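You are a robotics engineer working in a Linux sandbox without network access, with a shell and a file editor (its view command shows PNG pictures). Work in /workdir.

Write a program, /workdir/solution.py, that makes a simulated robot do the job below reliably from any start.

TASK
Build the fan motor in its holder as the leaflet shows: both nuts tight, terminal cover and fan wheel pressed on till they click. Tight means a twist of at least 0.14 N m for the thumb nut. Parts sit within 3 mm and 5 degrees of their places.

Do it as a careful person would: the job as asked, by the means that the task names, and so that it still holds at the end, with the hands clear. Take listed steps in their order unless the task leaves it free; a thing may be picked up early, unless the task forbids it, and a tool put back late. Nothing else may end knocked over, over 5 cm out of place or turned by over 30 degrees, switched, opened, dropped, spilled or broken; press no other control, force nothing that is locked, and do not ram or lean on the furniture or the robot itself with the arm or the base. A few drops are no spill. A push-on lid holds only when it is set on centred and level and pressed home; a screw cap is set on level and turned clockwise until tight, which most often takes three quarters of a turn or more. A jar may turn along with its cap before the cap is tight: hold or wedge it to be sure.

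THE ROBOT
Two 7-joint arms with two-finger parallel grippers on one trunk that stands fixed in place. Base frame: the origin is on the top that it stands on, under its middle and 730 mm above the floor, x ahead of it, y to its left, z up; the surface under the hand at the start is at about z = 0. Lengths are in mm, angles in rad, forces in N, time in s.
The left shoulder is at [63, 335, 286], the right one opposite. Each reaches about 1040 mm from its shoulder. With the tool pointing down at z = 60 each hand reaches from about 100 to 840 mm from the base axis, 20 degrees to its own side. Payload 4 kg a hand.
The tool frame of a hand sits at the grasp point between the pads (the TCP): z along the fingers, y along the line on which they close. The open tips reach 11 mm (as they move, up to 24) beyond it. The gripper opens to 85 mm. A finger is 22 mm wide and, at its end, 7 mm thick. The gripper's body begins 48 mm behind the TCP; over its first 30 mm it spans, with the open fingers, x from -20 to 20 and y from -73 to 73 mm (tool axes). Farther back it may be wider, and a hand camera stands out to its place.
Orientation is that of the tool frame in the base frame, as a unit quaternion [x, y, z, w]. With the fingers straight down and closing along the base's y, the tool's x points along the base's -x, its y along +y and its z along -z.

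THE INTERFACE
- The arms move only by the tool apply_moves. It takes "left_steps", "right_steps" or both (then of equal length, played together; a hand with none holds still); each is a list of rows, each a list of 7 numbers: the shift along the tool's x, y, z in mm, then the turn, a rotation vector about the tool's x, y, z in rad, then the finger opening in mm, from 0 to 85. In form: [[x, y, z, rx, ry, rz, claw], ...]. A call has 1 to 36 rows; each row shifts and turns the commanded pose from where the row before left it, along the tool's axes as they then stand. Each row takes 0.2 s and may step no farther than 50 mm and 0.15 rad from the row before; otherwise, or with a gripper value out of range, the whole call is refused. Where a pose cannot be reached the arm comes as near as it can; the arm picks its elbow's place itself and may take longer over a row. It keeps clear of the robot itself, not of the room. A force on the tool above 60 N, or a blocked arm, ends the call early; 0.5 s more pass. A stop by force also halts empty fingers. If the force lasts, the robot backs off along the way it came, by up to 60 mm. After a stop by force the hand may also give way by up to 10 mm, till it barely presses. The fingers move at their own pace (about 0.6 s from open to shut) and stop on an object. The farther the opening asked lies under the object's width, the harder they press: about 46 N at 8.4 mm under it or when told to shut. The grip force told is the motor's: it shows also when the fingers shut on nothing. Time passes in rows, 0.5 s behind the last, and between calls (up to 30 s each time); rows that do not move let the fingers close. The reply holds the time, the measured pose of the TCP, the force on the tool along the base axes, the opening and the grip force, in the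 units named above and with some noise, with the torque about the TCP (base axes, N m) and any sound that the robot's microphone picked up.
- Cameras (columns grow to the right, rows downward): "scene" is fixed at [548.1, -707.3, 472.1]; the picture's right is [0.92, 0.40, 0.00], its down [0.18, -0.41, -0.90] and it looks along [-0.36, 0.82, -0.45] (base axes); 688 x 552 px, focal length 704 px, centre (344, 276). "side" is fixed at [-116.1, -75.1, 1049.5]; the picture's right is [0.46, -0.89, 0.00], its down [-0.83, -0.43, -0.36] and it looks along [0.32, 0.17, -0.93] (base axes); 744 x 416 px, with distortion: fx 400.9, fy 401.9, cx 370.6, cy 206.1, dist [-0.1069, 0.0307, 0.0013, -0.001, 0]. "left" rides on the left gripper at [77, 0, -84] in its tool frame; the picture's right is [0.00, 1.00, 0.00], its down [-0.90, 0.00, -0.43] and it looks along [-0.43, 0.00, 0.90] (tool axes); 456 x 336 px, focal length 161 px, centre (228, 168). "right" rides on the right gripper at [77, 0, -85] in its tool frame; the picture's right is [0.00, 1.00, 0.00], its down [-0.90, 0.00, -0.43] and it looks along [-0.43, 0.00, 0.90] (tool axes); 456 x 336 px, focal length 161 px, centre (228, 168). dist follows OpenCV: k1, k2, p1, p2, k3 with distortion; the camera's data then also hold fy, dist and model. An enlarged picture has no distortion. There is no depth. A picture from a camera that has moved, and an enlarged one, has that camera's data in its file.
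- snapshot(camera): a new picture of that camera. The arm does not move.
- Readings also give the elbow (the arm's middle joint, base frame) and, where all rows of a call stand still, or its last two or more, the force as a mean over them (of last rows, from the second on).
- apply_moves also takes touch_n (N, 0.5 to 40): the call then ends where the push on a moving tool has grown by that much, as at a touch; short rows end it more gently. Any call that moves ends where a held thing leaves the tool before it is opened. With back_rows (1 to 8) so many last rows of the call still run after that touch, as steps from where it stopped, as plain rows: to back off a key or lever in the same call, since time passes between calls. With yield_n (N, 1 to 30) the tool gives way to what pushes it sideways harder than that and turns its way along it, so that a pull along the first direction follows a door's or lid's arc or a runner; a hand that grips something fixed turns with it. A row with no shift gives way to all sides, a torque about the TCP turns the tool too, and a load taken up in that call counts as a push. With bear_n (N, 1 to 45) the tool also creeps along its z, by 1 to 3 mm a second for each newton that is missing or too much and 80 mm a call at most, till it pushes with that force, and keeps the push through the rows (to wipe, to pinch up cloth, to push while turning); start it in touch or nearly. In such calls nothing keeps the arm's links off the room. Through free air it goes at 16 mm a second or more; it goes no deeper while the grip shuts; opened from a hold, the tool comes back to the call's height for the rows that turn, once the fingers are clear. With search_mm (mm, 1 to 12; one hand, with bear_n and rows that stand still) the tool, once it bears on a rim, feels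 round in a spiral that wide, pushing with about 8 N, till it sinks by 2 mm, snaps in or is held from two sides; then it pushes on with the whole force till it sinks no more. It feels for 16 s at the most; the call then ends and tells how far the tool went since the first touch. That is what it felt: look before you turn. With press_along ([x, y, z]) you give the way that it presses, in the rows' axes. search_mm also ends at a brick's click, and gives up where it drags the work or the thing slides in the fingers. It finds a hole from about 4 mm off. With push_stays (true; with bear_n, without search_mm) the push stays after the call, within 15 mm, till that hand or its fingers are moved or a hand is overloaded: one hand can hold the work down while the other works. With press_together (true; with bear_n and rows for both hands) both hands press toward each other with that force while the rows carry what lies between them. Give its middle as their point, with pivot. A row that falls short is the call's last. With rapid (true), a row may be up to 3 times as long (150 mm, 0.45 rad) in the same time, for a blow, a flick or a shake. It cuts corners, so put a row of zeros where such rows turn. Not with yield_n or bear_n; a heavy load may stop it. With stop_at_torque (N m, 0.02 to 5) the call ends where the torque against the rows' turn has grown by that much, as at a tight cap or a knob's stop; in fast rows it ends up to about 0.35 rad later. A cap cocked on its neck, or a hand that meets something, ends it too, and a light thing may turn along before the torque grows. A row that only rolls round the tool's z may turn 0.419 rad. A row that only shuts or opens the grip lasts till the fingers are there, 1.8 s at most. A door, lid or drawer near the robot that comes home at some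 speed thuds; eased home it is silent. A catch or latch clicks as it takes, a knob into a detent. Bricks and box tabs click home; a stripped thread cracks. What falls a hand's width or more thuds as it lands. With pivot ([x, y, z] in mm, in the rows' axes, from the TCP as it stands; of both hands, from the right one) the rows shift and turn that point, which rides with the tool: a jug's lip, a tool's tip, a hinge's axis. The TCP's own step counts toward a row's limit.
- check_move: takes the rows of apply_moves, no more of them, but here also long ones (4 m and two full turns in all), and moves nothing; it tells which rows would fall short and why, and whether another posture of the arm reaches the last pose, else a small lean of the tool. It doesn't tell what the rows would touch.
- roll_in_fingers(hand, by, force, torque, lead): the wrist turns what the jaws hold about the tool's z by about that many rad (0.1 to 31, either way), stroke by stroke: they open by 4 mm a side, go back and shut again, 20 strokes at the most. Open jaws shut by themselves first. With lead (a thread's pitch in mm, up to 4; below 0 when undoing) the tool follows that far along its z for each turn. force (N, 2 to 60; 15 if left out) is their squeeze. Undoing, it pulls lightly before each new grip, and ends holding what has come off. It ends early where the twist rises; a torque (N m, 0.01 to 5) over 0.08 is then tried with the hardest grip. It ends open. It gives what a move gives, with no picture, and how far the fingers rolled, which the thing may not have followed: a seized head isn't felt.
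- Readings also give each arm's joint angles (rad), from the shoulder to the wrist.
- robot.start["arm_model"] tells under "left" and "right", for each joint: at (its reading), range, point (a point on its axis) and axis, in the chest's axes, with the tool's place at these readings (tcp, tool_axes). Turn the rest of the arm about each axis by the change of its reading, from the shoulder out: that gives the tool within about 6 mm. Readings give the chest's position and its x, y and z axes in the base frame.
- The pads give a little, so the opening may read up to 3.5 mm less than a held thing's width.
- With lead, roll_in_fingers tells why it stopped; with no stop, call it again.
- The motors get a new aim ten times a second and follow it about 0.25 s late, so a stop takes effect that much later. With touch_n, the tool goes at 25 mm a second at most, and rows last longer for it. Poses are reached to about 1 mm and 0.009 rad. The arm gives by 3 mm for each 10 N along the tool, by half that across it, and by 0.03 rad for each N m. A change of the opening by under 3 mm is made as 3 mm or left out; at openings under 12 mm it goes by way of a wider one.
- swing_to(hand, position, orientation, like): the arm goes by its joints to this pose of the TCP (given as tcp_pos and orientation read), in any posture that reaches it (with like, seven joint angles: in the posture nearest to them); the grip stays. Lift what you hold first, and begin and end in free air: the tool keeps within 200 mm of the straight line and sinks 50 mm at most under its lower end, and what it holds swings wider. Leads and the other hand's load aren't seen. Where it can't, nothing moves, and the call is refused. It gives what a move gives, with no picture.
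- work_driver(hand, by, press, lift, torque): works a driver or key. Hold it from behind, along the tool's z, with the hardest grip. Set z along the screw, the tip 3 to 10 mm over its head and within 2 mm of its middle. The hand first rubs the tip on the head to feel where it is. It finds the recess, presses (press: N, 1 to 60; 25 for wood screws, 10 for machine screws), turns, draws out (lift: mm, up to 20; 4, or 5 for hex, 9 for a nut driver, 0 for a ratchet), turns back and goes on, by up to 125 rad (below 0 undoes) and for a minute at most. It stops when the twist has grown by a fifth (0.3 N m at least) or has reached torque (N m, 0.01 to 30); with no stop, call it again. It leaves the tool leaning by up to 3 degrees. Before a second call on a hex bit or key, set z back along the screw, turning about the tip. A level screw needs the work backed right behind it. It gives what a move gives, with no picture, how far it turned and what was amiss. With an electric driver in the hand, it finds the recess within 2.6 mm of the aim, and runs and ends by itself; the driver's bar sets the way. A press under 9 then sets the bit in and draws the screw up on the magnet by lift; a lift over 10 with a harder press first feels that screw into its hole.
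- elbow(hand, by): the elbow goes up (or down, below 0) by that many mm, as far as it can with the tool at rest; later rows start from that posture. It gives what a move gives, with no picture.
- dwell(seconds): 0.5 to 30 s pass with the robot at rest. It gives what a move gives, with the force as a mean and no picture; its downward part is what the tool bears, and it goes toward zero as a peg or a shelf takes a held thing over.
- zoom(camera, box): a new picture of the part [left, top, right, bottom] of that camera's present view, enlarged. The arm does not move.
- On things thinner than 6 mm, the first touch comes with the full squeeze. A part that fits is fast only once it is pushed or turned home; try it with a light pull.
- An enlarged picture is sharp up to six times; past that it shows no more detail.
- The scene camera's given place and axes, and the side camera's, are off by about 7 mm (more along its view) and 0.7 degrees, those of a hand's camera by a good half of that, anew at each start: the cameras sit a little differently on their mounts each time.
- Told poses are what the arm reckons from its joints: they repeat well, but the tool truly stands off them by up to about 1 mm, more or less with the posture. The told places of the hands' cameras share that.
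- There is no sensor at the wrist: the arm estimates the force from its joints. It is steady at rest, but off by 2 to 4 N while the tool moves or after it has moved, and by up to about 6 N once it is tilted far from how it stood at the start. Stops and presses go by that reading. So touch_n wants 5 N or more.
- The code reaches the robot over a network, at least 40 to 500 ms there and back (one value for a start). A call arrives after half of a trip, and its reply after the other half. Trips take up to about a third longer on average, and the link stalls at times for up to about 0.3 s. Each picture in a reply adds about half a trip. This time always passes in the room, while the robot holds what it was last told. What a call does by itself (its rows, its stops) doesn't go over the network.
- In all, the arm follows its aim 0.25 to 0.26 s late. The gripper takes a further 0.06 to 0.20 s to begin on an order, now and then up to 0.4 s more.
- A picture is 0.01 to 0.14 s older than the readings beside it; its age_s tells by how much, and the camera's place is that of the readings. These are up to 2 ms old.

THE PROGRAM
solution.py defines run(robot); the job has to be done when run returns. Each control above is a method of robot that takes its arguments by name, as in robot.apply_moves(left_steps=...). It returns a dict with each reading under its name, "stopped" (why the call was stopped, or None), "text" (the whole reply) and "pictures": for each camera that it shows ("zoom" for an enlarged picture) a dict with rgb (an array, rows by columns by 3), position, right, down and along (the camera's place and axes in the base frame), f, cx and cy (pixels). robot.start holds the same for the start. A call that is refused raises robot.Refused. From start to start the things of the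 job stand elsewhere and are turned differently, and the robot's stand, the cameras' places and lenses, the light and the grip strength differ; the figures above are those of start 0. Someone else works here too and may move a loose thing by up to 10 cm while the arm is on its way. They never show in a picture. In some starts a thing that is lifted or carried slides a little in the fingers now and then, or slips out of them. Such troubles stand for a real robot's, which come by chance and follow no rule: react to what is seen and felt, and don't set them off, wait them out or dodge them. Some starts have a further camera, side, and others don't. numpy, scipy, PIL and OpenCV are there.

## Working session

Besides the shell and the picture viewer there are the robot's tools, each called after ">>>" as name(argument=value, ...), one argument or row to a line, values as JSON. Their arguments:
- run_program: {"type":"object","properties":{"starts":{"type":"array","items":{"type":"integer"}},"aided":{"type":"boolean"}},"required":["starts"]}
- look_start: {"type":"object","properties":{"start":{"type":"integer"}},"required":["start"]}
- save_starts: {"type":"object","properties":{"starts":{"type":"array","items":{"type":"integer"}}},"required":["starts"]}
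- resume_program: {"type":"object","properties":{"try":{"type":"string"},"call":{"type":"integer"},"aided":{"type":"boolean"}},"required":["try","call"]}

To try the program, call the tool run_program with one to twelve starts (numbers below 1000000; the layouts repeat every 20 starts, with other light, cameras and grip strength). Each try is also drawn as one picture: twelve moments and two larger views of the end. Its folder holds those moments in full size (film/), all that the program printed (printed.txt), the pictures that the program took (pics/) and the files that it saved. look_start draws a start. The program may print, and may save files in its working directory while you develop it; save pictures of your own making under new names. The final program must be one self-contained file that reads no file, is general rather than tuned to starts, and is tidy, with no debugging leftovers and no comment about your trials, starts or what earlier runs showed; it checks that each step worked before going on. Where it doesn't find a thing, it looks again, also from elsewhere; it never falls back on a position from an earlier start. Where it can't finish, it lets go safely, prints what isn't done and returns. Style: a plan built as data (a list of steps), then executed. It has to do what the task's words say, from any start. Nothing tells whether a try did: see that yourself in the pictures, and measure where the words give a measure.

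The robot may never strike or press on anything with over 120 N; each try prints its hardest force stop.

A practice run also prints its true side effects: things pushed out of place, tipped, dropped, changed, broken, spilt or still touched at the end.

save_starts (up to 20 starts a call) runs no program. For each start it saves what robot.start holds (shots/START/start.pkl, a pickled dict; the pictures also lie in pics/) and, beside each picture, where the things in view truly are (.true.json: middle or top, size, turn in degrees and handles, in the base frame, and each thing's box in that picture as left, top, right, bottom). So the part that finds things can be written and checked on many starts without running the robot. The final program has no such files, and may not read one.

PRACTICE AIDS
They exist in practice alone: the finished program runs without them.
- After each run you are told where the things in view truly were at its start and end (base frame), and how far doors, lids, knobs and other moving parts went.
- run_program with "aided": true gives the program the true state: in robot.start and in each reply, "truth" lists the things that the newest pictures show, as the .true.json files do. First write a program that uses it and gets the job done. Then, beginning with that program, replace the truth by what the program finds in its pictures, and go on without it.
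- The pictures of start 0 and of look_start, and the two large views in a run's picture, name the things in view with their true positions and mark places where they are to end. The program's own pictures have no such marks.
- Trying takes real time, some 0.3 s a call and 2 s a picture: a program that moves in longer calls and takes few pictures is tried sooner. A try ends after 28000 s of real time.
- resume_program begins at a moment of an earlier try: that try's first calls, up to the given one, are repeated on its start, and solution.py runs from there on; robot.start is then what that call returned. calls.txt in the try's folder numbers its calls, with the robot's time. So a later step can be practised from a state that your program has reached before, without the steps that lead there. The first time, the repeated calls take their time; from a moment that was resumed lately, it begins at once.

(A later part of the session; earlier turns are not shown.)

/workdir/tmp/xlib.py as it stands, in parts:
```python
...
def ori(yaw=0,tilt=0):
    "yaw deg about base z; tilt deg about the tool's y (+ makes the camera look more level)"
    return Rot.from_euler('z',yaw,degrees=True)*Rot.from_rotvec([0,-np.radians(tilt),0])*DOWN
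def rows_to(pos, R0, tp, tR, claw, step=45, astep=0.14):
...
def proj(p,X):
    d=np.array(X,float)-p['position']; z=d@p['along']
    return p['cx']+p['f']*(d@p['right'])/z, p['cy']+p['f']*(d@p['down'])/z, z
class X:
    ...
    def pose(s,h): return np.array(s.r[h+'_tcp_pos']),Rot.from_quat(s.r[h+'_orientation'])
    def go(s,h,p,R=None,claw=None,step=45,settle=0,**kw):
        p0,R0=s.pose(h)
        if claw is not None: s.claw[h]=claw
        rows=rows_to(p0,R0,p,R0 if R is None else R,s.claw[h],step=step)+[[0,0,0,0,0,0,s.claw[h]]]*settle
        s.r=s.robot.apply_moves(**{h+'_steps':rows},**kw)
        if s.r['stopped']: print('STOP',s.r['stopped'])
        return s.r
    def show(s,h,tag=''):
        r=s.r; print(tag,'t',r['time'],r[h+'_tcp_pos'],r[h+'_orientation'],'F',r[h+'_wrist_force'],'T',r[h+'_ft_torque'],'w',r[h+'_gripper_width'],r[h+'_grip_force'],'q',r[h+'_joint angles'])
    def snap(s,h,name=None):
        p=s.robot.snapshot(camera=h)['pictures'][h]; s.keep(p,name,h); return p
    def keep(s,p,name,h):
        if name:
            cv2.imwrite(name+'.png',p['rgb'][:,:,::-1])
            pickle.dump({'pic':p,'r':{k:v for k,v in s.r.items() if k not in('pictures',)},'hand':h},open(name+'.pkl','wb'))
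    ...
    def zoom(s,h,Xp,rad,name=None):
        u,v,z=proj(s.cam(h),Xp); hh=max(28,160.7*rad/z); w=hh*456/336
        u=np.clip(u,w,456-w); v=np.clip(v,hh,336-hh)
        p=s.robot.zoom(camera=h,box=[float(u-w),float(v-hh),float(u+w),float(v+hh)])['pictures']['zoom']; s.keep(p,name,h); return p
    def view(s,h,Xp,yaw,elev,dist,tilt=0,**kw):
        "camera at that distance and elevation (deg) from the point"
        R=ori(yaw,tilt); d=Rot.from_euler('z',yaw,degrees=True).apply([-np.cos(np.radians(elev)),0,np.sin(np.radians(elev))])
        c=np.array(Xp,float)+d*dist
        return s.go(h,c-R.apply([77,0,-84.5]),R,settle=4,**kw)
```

```bash
cd /workdir; cat > tmp/mont.py <<'E'
import sys,cv2,numpy as np
def mont(files,out,cols=3,scale=1.0,label=True):
    ims=[]
    for f in files:
        im=cv2.imread(f) if isinstance(f,str) else f
        if im is None: im=np.zeros((336,456,3),np.uint8)
        im=cv2.resize(im,(int(456*scale),int(336*scale)),interpolation=cv2.INTER_CUBIC if im.shape[1]<456*scale else cv2.INTER_AREA)
        if label and isinstance(f,str): cv2.putText(im,f.split('/')[-1][:-4],(3,14),0,0.45,(0,255,255),1)
        ims.append(im)
    while len(ims)%cols: ims.append(np.zeros_like(ims[0]))
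    cv2.imwrite(out,np.vstack([np.hstack(ims[i:i+cols]) for i in range(0,len(ims),cols)]))
if __name__=='__main__':
    mont(sys.argv[3:],'/workdir/tmp/m.png',int(sys.argv[1]),float(sys.argv[2]))
E
cd runs/004_start0; python3 ../../tmp/mont.py 3 1.0 p9.png bush_top.png spacer_top.png collar_top.png cover_top.png strap_top.png nut_top.png fan_top.png br_top.png; cp ../../tmp/m.png ../../tmp/m1.png;  python3 ../../tmp/mont.py 3 1.0 br_full.png br_obl.png br_tip.png stator_top.png rotor_top.png bridge_top.png
```

```text
(no output)
```

View /workdir/tmp/m1.png

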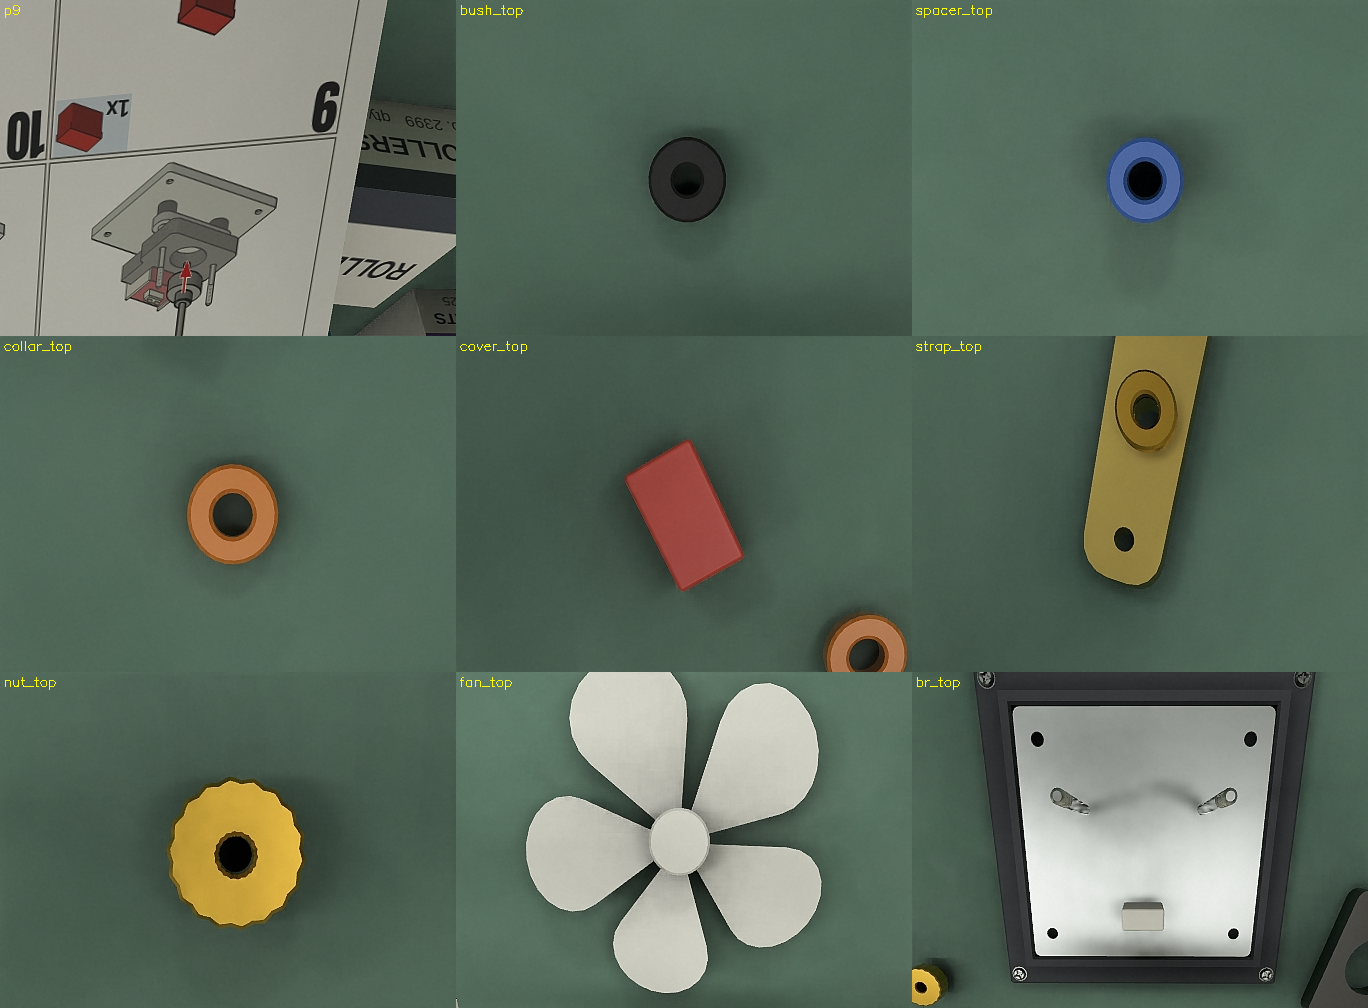

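View /workdir/tmp/m.png

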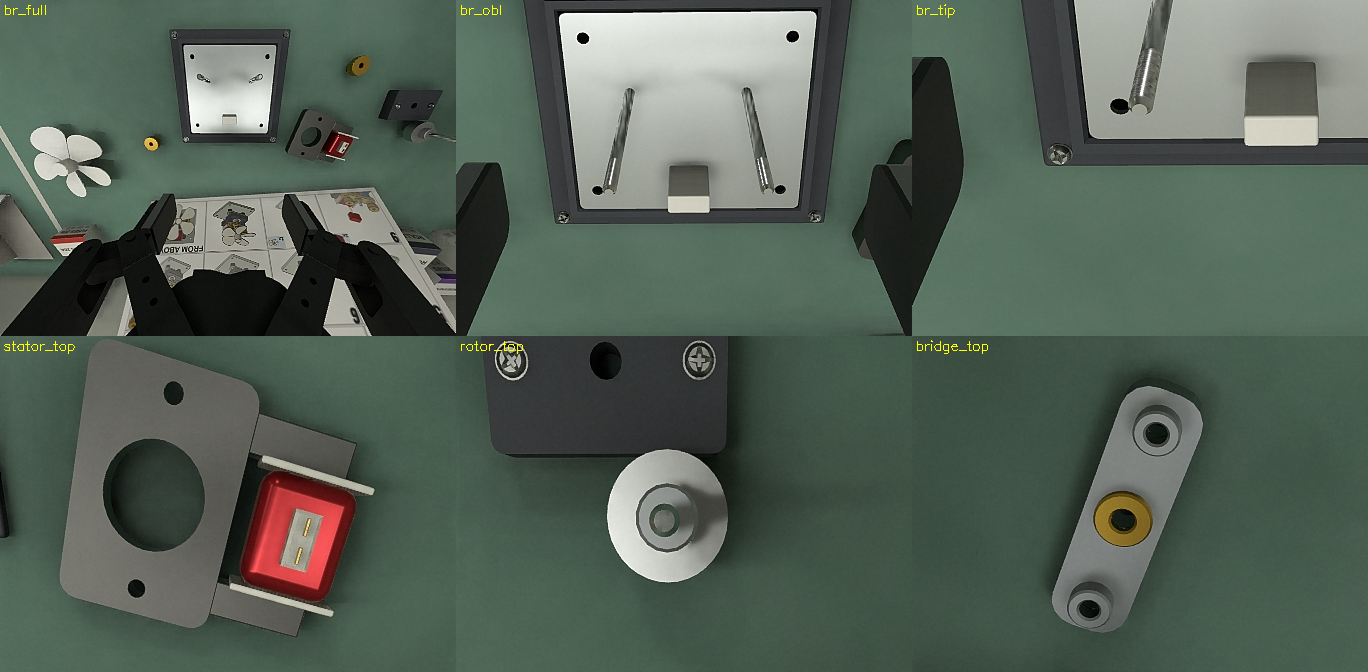

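```bash
cd /workdir; cat tmp/xlib.py > solution.py; cat >> solution.py <<'E'
def run(robot):
    x=X(robot)
    sc=robot.start['pictures']['scene']
    def sz(P,rad,name):
        u,v,z=proj(sc,P); hh=max(46,sc['f']*rad/z); w=hh*688/552
        u=np.clip(u,w,688-w); v=np.clip(v,hh,552-hh)
        p=robot.zoom(camera='scene',box=[float(u-w),float(v-hh),float(u+w),float(v+hh)])['pictures']['zoom']; x.keep(p,name,'scene')
    x.go('right',[420,-300,260],ori(0))
    sz([354,110,45],70,'s_bracket'); sz([404,385,38],40,'s_rotor'); sz([420,255,15],40,'s_stator'); sz([458,-138,24],60,'s_fan')
    sz([215,-195,5],20,'s_cover')
    # low views with the hand camera
    x.view('right',[458,-138,24],70,12,200,tilt=55); x.show('right'); x.zoom('right',[458,-138,24],50,'l_fan')
    x.go('right',x.pose('right')[0]+[0,0,120])
    x.go('right',[450,-110,200],ori(0,55))
    x.view('right',[425,-11,10],20,18,140,tilt=55); x.show('right'); x.zoom('right',[425,-11,10],15,'l_nut')
    x.go('right',x.pose('right')[0]+[0,0,120])
    x.go('right',[300,100,230],ori(20,55))
    x.view('right',[354,110,50],20,10,190,tilt=55); x.show('right'); x.zoom('right',[354,110,50],60,'l_br');x.zoom('right',[340,83,80],20,'l_tip')
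    x.go('right',x.pose('right')[0]+[0,0,120])
    x.go('right',[400,-200,260],ori(0,0))
    x.go('left',[380,500,260],ori(-90,55))
    x.view('left',[404,385,38],-100,10,150,tilt=55); x.show('left'); x.zoom('left',[404,385,38],42,'l_rotor')
    x.go('left',x.pose('left')[0]+[0,0,120])
    x.go('left',[420,420,230],ori(-130,55))
    x.view('left',[420,255,15],-125,20,180,tilt=55); x.show('left'); x.zoom('left',[420,255,15],40,'l_stator')
    x.go('left',x.pose('left')[0]+[0,0,120])
    x.go('left',[420,450,260],ori(0,0))
    # fingers seen from the other hand
    x.go('right',[400,-120,150],ori(-90,0))
    for w in (85,50,22,8):
        x.go('right',[400,-120,150],ori(-90,0),claw=w,settle=8); x.show('right')
        sz([400,-120,190],90,f's_fing{w}'); x.snap('right',f'h_fing{w}')
    x.go('right',[400,-120,150],ori(0,0),claw=22,settle=4); sz([400,-120,230],150,'s_hand')
E
```

```text
(no output)
```

>>> run_program(
  starts=[0],
)

```text
start 0: the program ran to its end; ended at 55 s after 43 calls; force stops 0; side effects: none; picture: runs/005_start0/film.png
truly, at the start (base frame, mm): rubber bush middle [235.0, 150.0, 6.0], turned 7.0 degrees; blue spacer middle [234.0, -96.0, 10.0], turned 74.0 degrees; rubber bush middle [234.0, 312.0, 6.0], turned 102.0 degrees; blue spacer middle [108.0, -1.0, 10.0], turned -92.0 degrees; grey bearing bridge middle [141.0, 420.0, 7.0], turned 37.0 degrees; stator middle [420.0, 255.0, 15.0], turned -15.0 degrees; rotor middle [404.0, 385.0, 38.0], turned -131.0 degrees; orange thrust collar middle [239.0, -195.0, 4.0], turned -152.0 degrees; gold bearing strap middle [107.0, -129.0, 6.0], turned 110.0 degrees; thumb nut middle [321.0, 276.0, 10.0], turned -123.0 degrees; thumb nut middle [425.0, -11.0, 10.0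], turned 85.0 degrees; terminal cover middle [198.0, -199.0, 7.0], turned 158.0 degrees; fan wheel middle [458.0, -138.0, 24.0], turned 59.0 degrees; fan bracket middle [354.0, 110.0, 49.0], turned -90.0 degrees; roller carton middle [639.0, 460.0, 28.0], turned -97.0 degrees; leaflet middle [623.0, 176.0, 133.0], turned -85.0 degrees
truly, at the end (base frame, mm): rubber bush middle [235.0, 150.0, 6.0], turned 7.0 degrees; blue spacer middle [234.0, -96.0, 10.0], turned 74.0 degrees; rubber bush middle [234.0, 312.0, 6.0], turned 102.0 degrees; blue spacer middle [108.0, -1.0, 10.0], turned -92.0 degrees; grey bearing bridge middle [141.0, 420.0, 7.0], turned 37.0 degrees; stator middle [420.0, 255.0, 15.0], turned -15.0 degrees; rotor middle [404.0, 385.0, 38.0], turned -131.0 degrees; orange thrust collar middle [239.0, -195.0, 4.0], turned -152.0 degrees; gold bearing strap middle [107.0, -129.0, 6.0], turned 110.0 degrees; thumb nut middle [321.0, 276.0, 10.0], turned -123.0 degrees; thumb nut middle [425.0, -11.0, 10.0], turned 85.0 degrees; terminal cover middle [198.0, -199.0, 7.0], turned 158.0 degrees; fan wheel middle [458.0, -138.0, 24.0], turned 59.0 degrees; blue microswitch middle [418.0, -325.0, 6.0], turned -82.0 degrees; yellow latch lever middle [355.0, -328.0, 7.0], turned -96.0 degrees; fan bracket middle [354.0, 110.0, 49.0], turned -90.0 degrees
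 t 6.7 [429.4, -225.1, 100.6] [-0.46, 0.784, 0.238, 0.342] F [0.4, -2.1, -2.3] T [0.64, -0.16, 0.15] w 85.3 0.1 q [-1.196, 1.421, -1.454, 2.346, 1.545, 0.522, 3.065]
 t 11.1 [436.9, -185.8, 212.0] [-0.308, 0.849, 0.161, 0.397] F [-0.8, -2.0, -3.3] T [0.54, -0.64, 0.17] w 85.3 0.1 q [-1.026, 1.042, -1.763, 2.534, 2.007, 0.737, 1.824]
 t 18.4 [285.5, 84.6, 98.0] [-0.154, 0.874, 0.079, 0.454] F [1.8, -2.4, -1.8] T [0.44, -0.49, 0.51] w 85.3 0.2 q [1.037, 0.995, -0.82, 2.238, 1.857, 1.562, 0.307]
STOP stopped in row 11 (left hand): the arm was blocked (forearm on something outside); the commanded pose is now the measured one
STOP stopped in row 4 (left hand): the arm was blocked; the commanded pose is now the measured one
 t 27.1 [402.8, 435.5, 191.6] [0.573, 0.716, -0.291, 0.273] F [2.5, -1.5, -1.8] T [-0.06, 0.32, -0.24] w 85.3 0.1 q [-0.546, 0.639, 0.379, 1.759, -0.719, 1.539, -0.545]
STOP stopped in row 2 (left hand): the arm was blocked; the commanded pose is now the measured one
STOP stopped in row 2 (left hand): the arm was blocked; the commanded pose is now the measured one
 t 31.6 [452.4, 301.2, 90.7] [0.786, 0.412, -0.41, 0.213] F [3.5, -0.1, 0.4] T [-0.09, 0.37, -0.31] w 85.3 0.1 q [-0.26, 1.023, 0.117, 1.401, -0.576, 1.611, -0.344]
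 t 42.4 [399.9, -120.6, 149.2] [0.708, 0.707, 0.002, 0.002] F [0.3, -0.9, 1.0] T [0.24, -0.04, -0.02] w 85.3 0.1 q [-0.115, 0.63, -1.0, 1.885, 0.642, 0.984, 0.394]
 t 45.0 [400.5, -119.4, 150.2] [0.705, 0.71, 0.002, 0.002] F [0.1, -1.3, -0.6] T [0.2, -0.13, 0.0] w 50.4 0.0 q [-0.113, 0.632, -1.002, 1.88, 0.642, 0.99, 0.403]
 t 47.7 [400.0, -120.5, 150.2] [0.708, 0.706, -0.001, -0.004] F [-0.9, -0.5, -1.2] T [0.11, -0.27, -0.12] w 22.4 0.1 q [-0.124, 0.635, -1.005, 1.876, 0.63, 0.993, 0.408]
 t 50.4 [399.4, -119.6, 150.0] [0.708, 0.707, -0.002, 0.0] F [-0.5, -2.3, -0.5] T [0.31, -0.13, -0.09] w 8.4 0.0 q [-0.11, 0.634, -1.0, 1.874, 0.635, 0.997, 0.4]
```

```bash
cd /workdir/runs/005_start0; python3 ../../tmp/mont.py 3 1.0 s_bracket.png s_rotor.png s_stator.png s_fan.png s_cover.png l_fan.png l_nut.png l_br.png l_tip.png; cp ../../tmp/m.png ../../tmp/m1.png;  python3 ../../tmp/mont.py 3 1.0 l_rotor.png l_stator.png s_hand.png s_fing85.png s_fing50.png s_fing8.png h_fing85.png h_fing22.png h_fing8.png
```

```text
(no output)
```

View /workdir/tmp/m1.png

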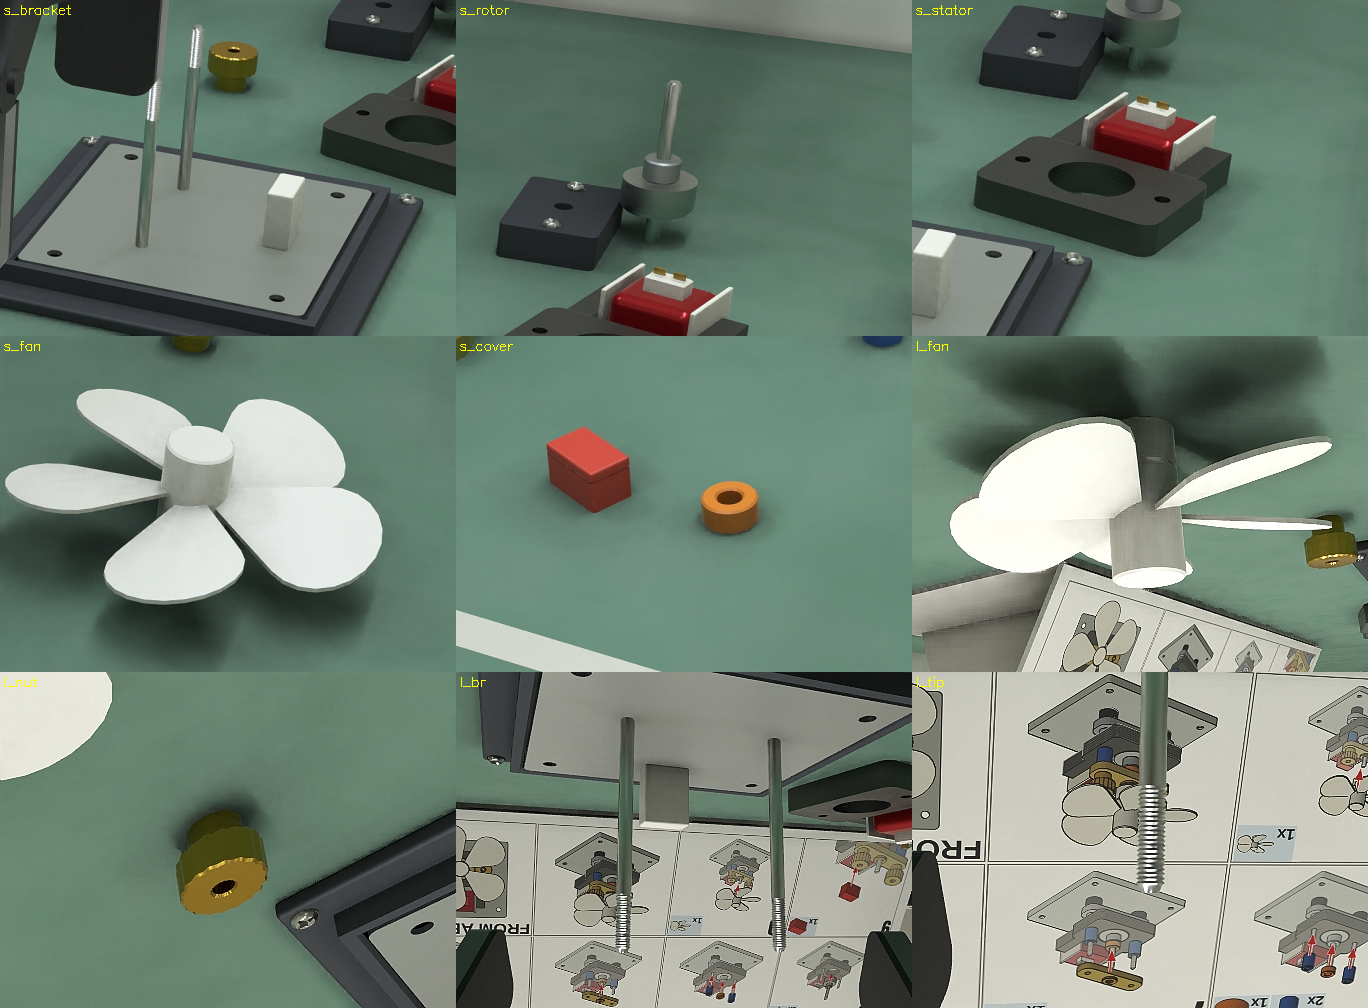

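View /workdir/tmp/m.png

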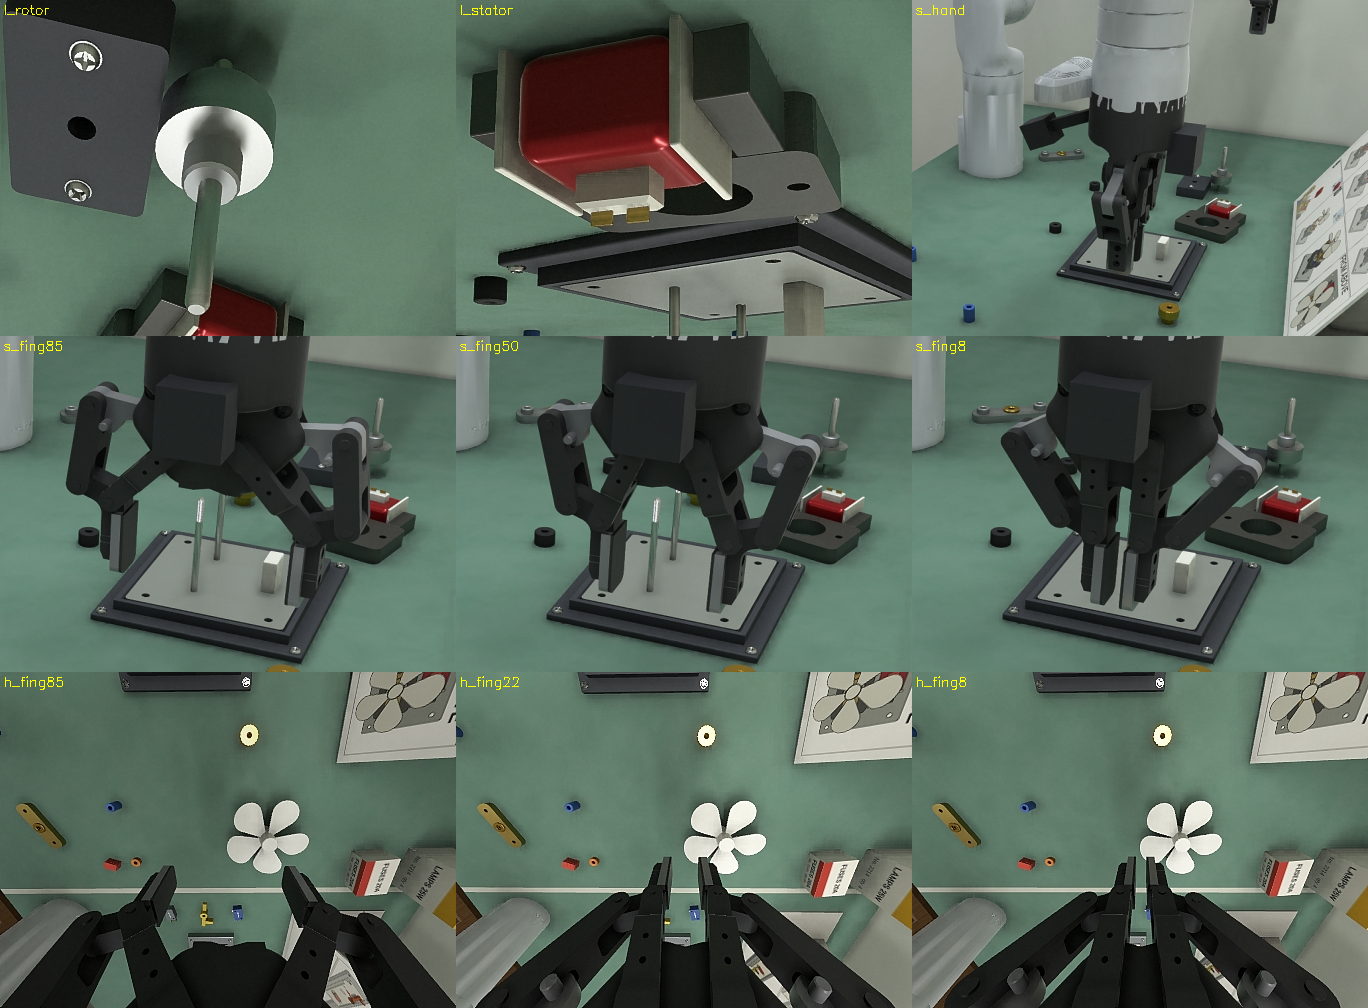

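View /workdir/runs/005_start0/film.png

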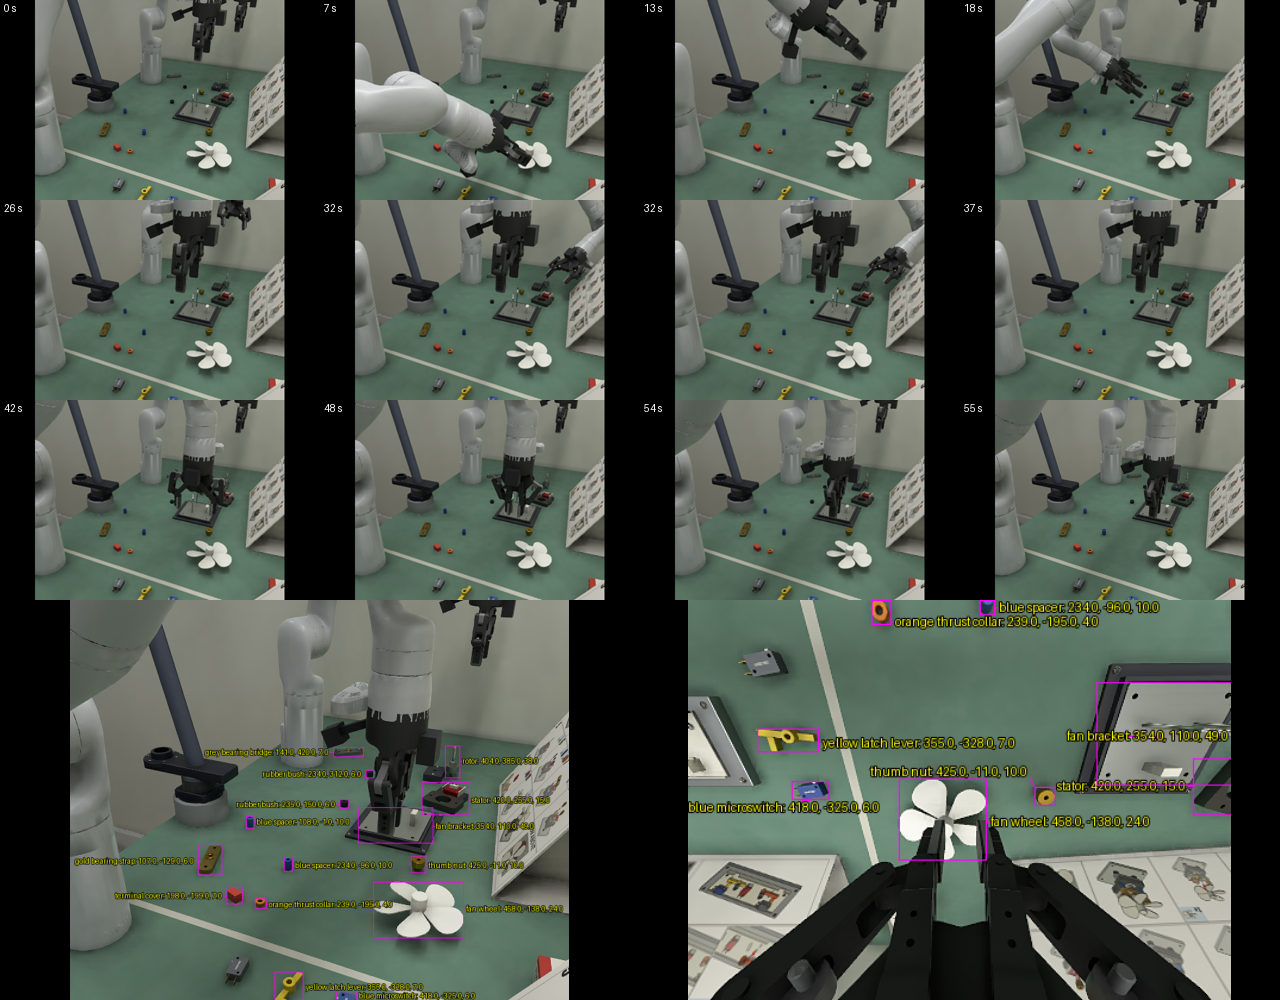

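```bash
cd /workdir; cat > tmp/rect.py <<'E'
import pickle,numpy as np,cv2,sys
def load(f): return pickle.load(open(f,'rb'))['pic']
def projN(p,X):
    d=X-p['position']; z=d@p['along']
    return np.stack([p['cx']+p['f']*(d@p['right'])/z, p['cy']+p['f']*(d@p['down'])/z],-1)
def rect(p,c,u,v,hu,hv,s,grid=5):
    "picture of the plane through c spanned by u (to the right) and v (up)"
    a=np.arange(-hu*s,hu*s+1)/s; b=-np.arange(-hv*s,hv*s+1)/s
    X=np.array(c,float)+a[None,:,None]*np.array(u)+b[:,None,None]*np.array(v)
    uv=projN(p,X).astype(np.float32)-0.5
    im=cv2.remap(p['rgb'][:,:,::-1].copy(),uv[...,0],uv[...,1],cv2.INTER_CUBIC)
    im=(255*(im/255.)**0.7).astype(np.uint8)
    for g in np.arange(-(hu//grid)*grid,hu+.1,grid):
        x=int(round((g+hu)*s)); cv2.line(im,(x,0),(x,6),(0,255,255),1); cv2.putText(im,f'{g:.0f}',(x-8,18),0,0.33,(0,255,255),1)
        for h in np.arange(-(hv//grid)*grid,hv+.1,grid):
            cv2.circle(im,(x,int(round((hv-h)*s))),1,(255,0,255),-1)
    for h in np.arange(-(hv//grid)*grid,hv+.1,grid):
        y=int(round((hv-h)*s)); cv2.putText(im,f'{h:.0f}',(0,y+4),0,0.33,(0,255,255),1)
    return im
def top(p,c,yaw,hu,hv,s,grid=5):
    a=np.radians(yaw); return rect(p,c,[np.cos(a),np.sin(a),0],[-np.sin(a),np.cos(a),0],hu,hv,s,grid)
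def side(p,c,hu,hv,s,grid=5):
    d=np.array(c)-p['position']; d[2]=0; d/=np.linalg.norm(d)
    return rect(p,c,[d[1],-d[0],0],[0,0,1],hu,hv,s,grid)
def pack(ims,out,W=1400):
    rows=[];cur=[];w=0
    for im in ims:
        if w+im.shape[1]>W and cur: rows.append(cur);cur=[];w=0
        cur.append(im);w+=im.shape[1]
    rows.append(cur)
    H=sum(max(i.shape[0] for i in r) for r in rows); W=max(sum(i.shape[1] for i in r) for r in rows)
    o=np.zeros((H,W,3),np.uint8);y=0
    for r in rows:
        x=0
        for i in r: o[y:y+i.shape[0],x:x+i.shape[1]]=i;x+=i.shape[1]
        y+=max(i.shape[0] for i in r)
    cv2.imwrite(out,o)
E
cd tmp; python3 -c "
from rect import *
A='../runs/004_start0/';B='../runs/005_start0/'
pack([top(load(A+'br_top.pkl'),[354,110,12],-90,80,80,5,10),top(load(A+'stator_top.pkl'),[420,255,15],-15,45,50,6.5),top(load(A+'bridge_top.pkl'),[141,420,9],37,42,16,8),top(load(A+'strap_top.pkl'),[107,-129,8],110,42,16,8),
 top(load(A+'bush_top.pkl'),[235,150,12],0,12,12,11),top(load(A+'spacer_top.pkl'),[234,-96,19],0,12,12,11),top(load(A+'collar_top.pkl'),[239,-195,8],0,12,12,11),top(load(A+'nut_top.pkl'),[425,-11,20],0,14,14,11),top(load(A+'cover_top.pkl'),[198,-199,14],158,13,12,11)],'m.png')
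pack([side(load(B+'s_rotor.pkl'),[404,385,40],25,45,8),side(load(B+'l_br.pkl'),[340,83,50],20,50,7),side(load(B+'l_tip.pkl'),[340,83,80],8,16,16),side(load(B+'l_nut.pkl'),[425,-11,10],17,17,10),side(load(B+'l_fan.pkl'),[458,-138,25],65,30,8),side(load(B+'l_rotor.pkl'),[404,385,40],20,45,6)],'m1.png')
"
```

```text
(no output)
```

View /workdir/tmp/m.png

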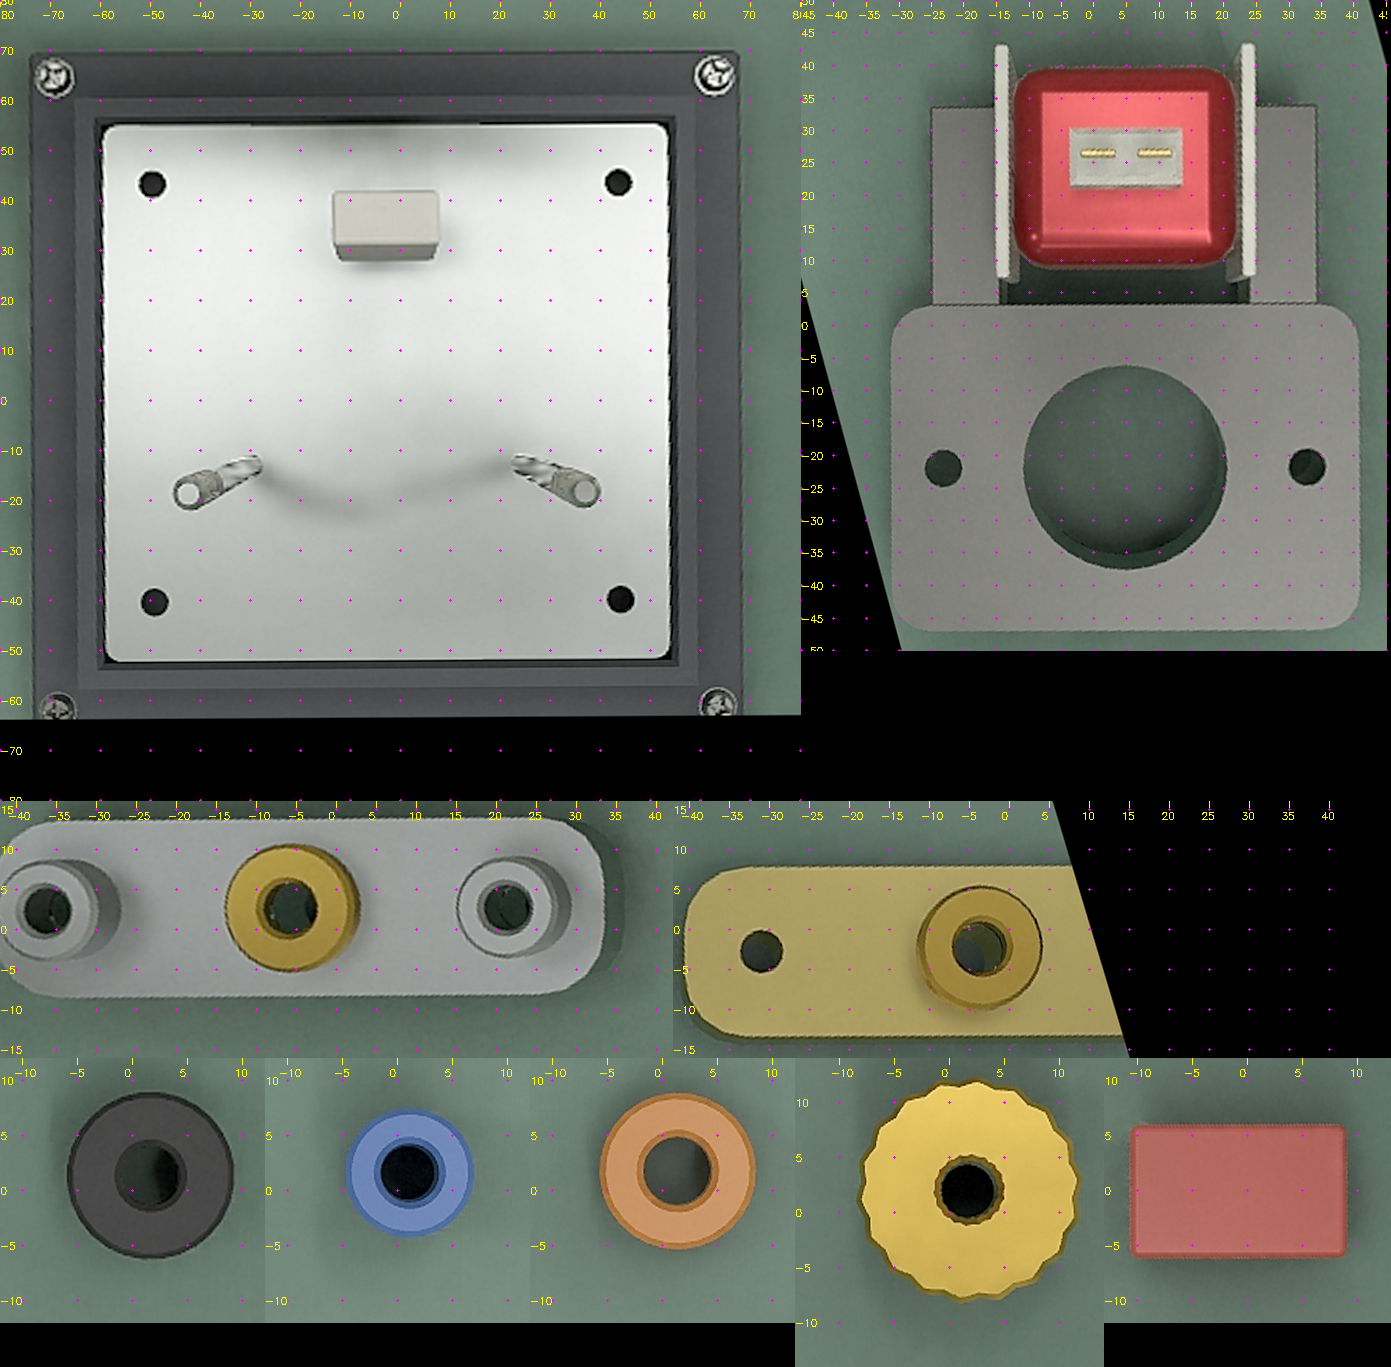

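View /workdir/tmp/m1.png

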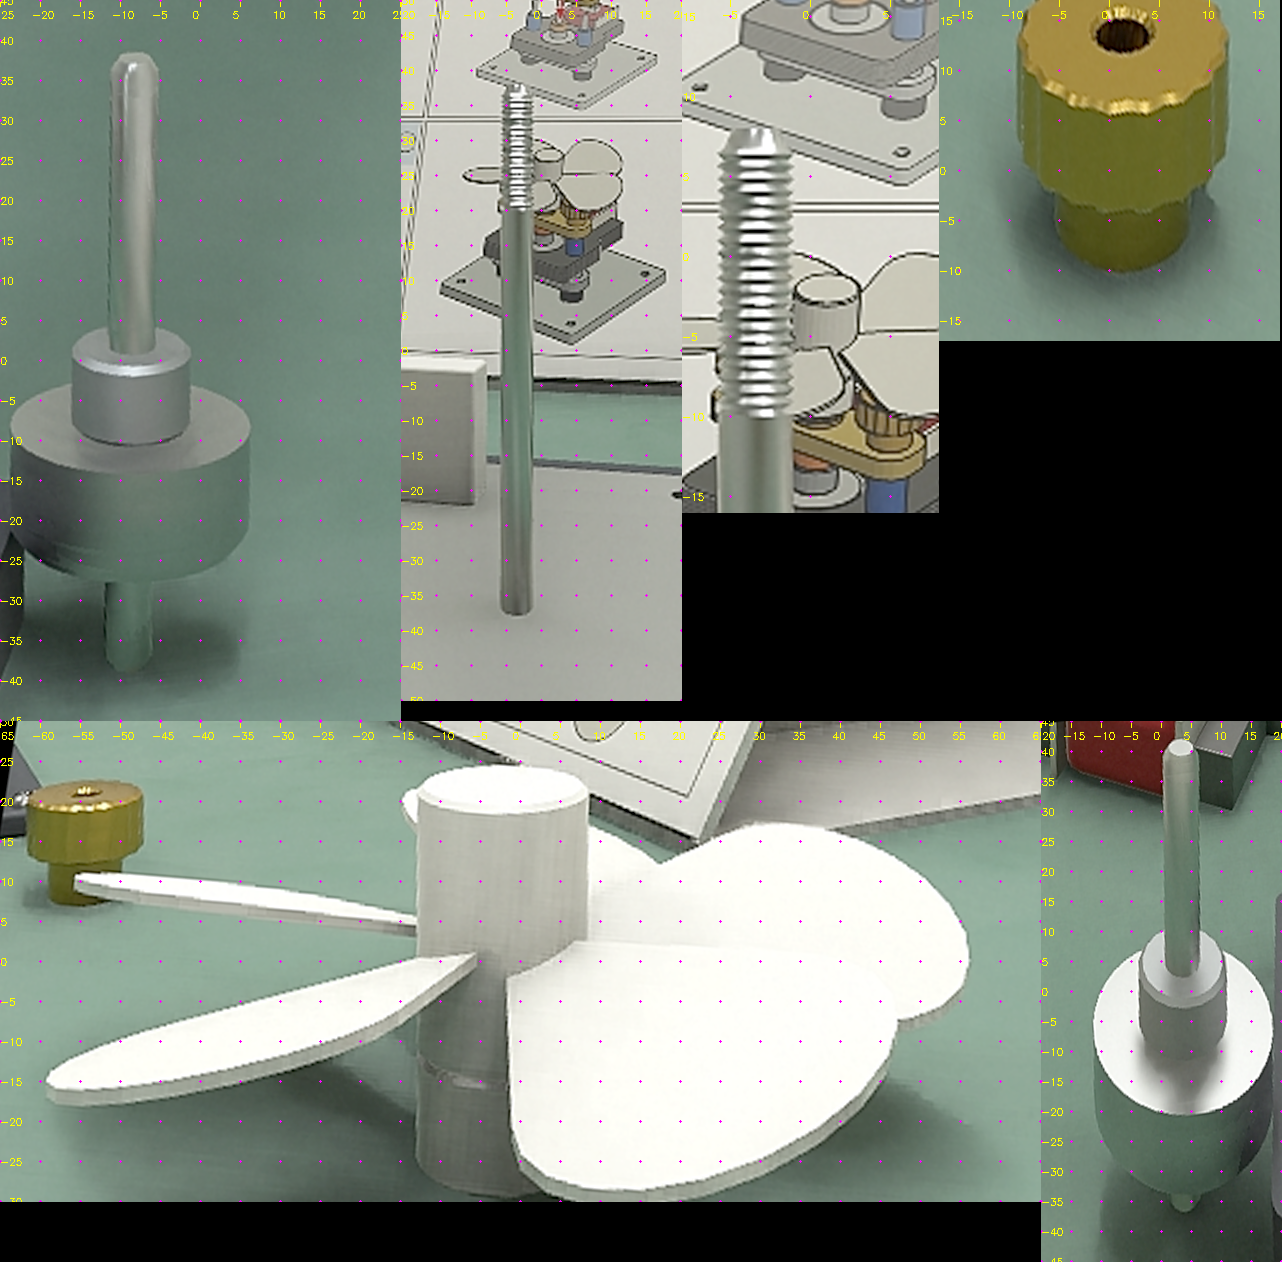

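```bash
cd /workdir
python3 - <<'E'
import pickle,numpy as np,cv2,json,glob
ims=[pickle.load(open(f'shots/{s}/start.pkl','rb'))['pictures']['scene']['rgb'][:,:,::-1] for s in range(8,20)]
ims=[cv2.resize(i,(458,368),interpolation=cv2.INTER_AREA) for i in ims]
cv2.imwrite('tmp/m.png',np.vstack([np.hstack(ims[i:i+3]) for i in range(0,12,3)]))
for s in range(20):
    T={}
    for f in sorted(glob.glob(f'shots/{s}/pics/*.true.json')):
        for t in json.load(open(f))['things']:
            T[(t['name'],tuple(t['centre']))]=t
    o=[]
    for (n,c),t in T.items():
        if 'carton' in n or 'leaflet' in n or 'switch' in n: continue
        dl=np.hypot(c[0]-63,c[1]-335);dr=np.hypot(c[0]-63,c[1]+335);dm=np.hypot(c[0],c[1])
        if min(dl,dr)<190 or dm<150: o.append(f"{n.split()[-1]}({c[0]:.0f},{c[1]:.0f}) y{t['yaw']:.0f} L{dl:.0f} R{dr:.0f}")
    print(s,'; '.join(o))
E
cat tmp/xlib.py > solution.py; cat >> solution.py <<'E'
def run(robot):
    x=X(robot)
    def chk(h,way,claw=30):
        p,R=x.pose(h); rows=[]
        for tp,tR in way:
            rows+=rows_to(p,R,tp,tR,claw,step=2000,astep=2.0); p=np.array(tp,float);R=tR
        r=robot.check_move(**{h+'_steps':rows}); print(h,way[-1][0],'|',r['text'].replace('\n',' / '),[k for k in r if k not in('text','stopped','pictures')])
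    x.go('left',[400,560,300])
    for P,yaw in (([300,0,25],0),([108,-1,25],0),([108,-1,25],-180),([108,-1,25],-90),([64,61,25],-180),([64,61,25],-130),([55,219,25],-180),([55,219,25],-90),([141,420,25],-180),([107,-129,25],-180),([153,337,70],-180),([115,261,70],-180),([14,-212,25],-180)):
        chk('right',[([350,0,250],ori(yaw/2)),([P[0],P[1],200],ori(yaw)),(P,ori(yaw))])
    x.go('right',[400,-400,300])
    for P,yaw in (([14,-212,25],-180),([46,-241,25],-180),([46,-241,25],-270),([37,-229,25],-180),([54,-110,25],-180),([71,-148,25],-180)):
        chk('left',[([350,0,250],ori(yaw/2)),([P[0],P[1],200],ori(yaw)),(P,ori(yaw))])
E
```

```text
0 bush(234,312) y102 L173 R669; spacer(108,-1) y-92 L339 R337; bridge(141,420) y37 L115 R759
1 spacer(93,153) y-50 L184 R489; stator(154,471) y147 L164 R811; rotor(153,337) y-134 L90 R678; nut(64,61) y-22 L274 R396; cover(148,269) y-14 L108 R610; wheel(85,-179) y129 L514 R158
2 strap(187,-285) y-34 L632 R134
3 spacer(206,-308) y133 L659 R146; stator(191,369) y61 L132 R716; strap(197,-205) y166 L556 R187; nut(108,-206) y49 L543 R137
4 spacer(249,325) y-165 L186 R686; bridge(172,302) y-81 L114 R646
5 spacer(80,-204) y124 L539 R132; bridge(151,267) y-138 L111 R608; rotor(82,66) y-161 L270 R401; collar(87,-68) y-146 L404 R268; strap(71,-148) y-25 L483 R187; nut(14,-212) y-84 L549 R132
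6 spacer(141,-223) y-28 L563 R136; rotor(115,261) y17 L90 R598; strap(160,182) y-109 L181 R526; nut(197,-242) y-83 L592 R163
7 stator(55,219) y-5 L116 R554; wheel(84,-185) y166 L520 R151
8 bridge(161,365) y40 L102 R707; nut(203,234) y-119 L173 R586; nut(113,-72) y-102 L410 R268
9 rotor(225,311) y-50 L164 R666; strap(46,-241) y-162 L576 R96
10 spacer(137,-177) y-90 L517 R174; rotor(218,226) y160 L189 R582; strap(218,-229) y135 L585 R188
11 spacer(37,-229) y172 L565 R109; bridge(104,183) y-178 L157 R520
12 spacer(198,-324) y118 L673 R135; bridge(197,293) y-63 L140 R642; stator(128,-39) y-140 L380 R303; wheel(182,-192) y-120 L540 R186
13 stator(154,231) y-23 L138 R573; nut(197,-325) y-77 L673 R134
14 bridge(121,197) y102 L150 R535; collar(101,-226) y-121 L562 R115; cover(127,39) y-31 L303 R379
15 spacer(104,85) y-177 L253 R422; stator(118,184) y-107 L161 R522; collar(232,-302) y-39 L659 R172
16 spacer(196,-301) y-87 L650 R137; spacer(85,-44) y-81 L380 R292; rotor(214,319) y-15 L152 R671; cover(151,-357) y-76 L698 R91
17 spacer(107,-208) y54 L545 R134; bridge(206,305) y-71 L146 R656
18 stator(72,123) y-131 L212 R458; collar(145,242) y164 L124 R583; nut(241,289) y-63 L184 R649; wheel(66,-147) y-152 L482 R188
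19 cover(54,-110) y122 L445 R225
```

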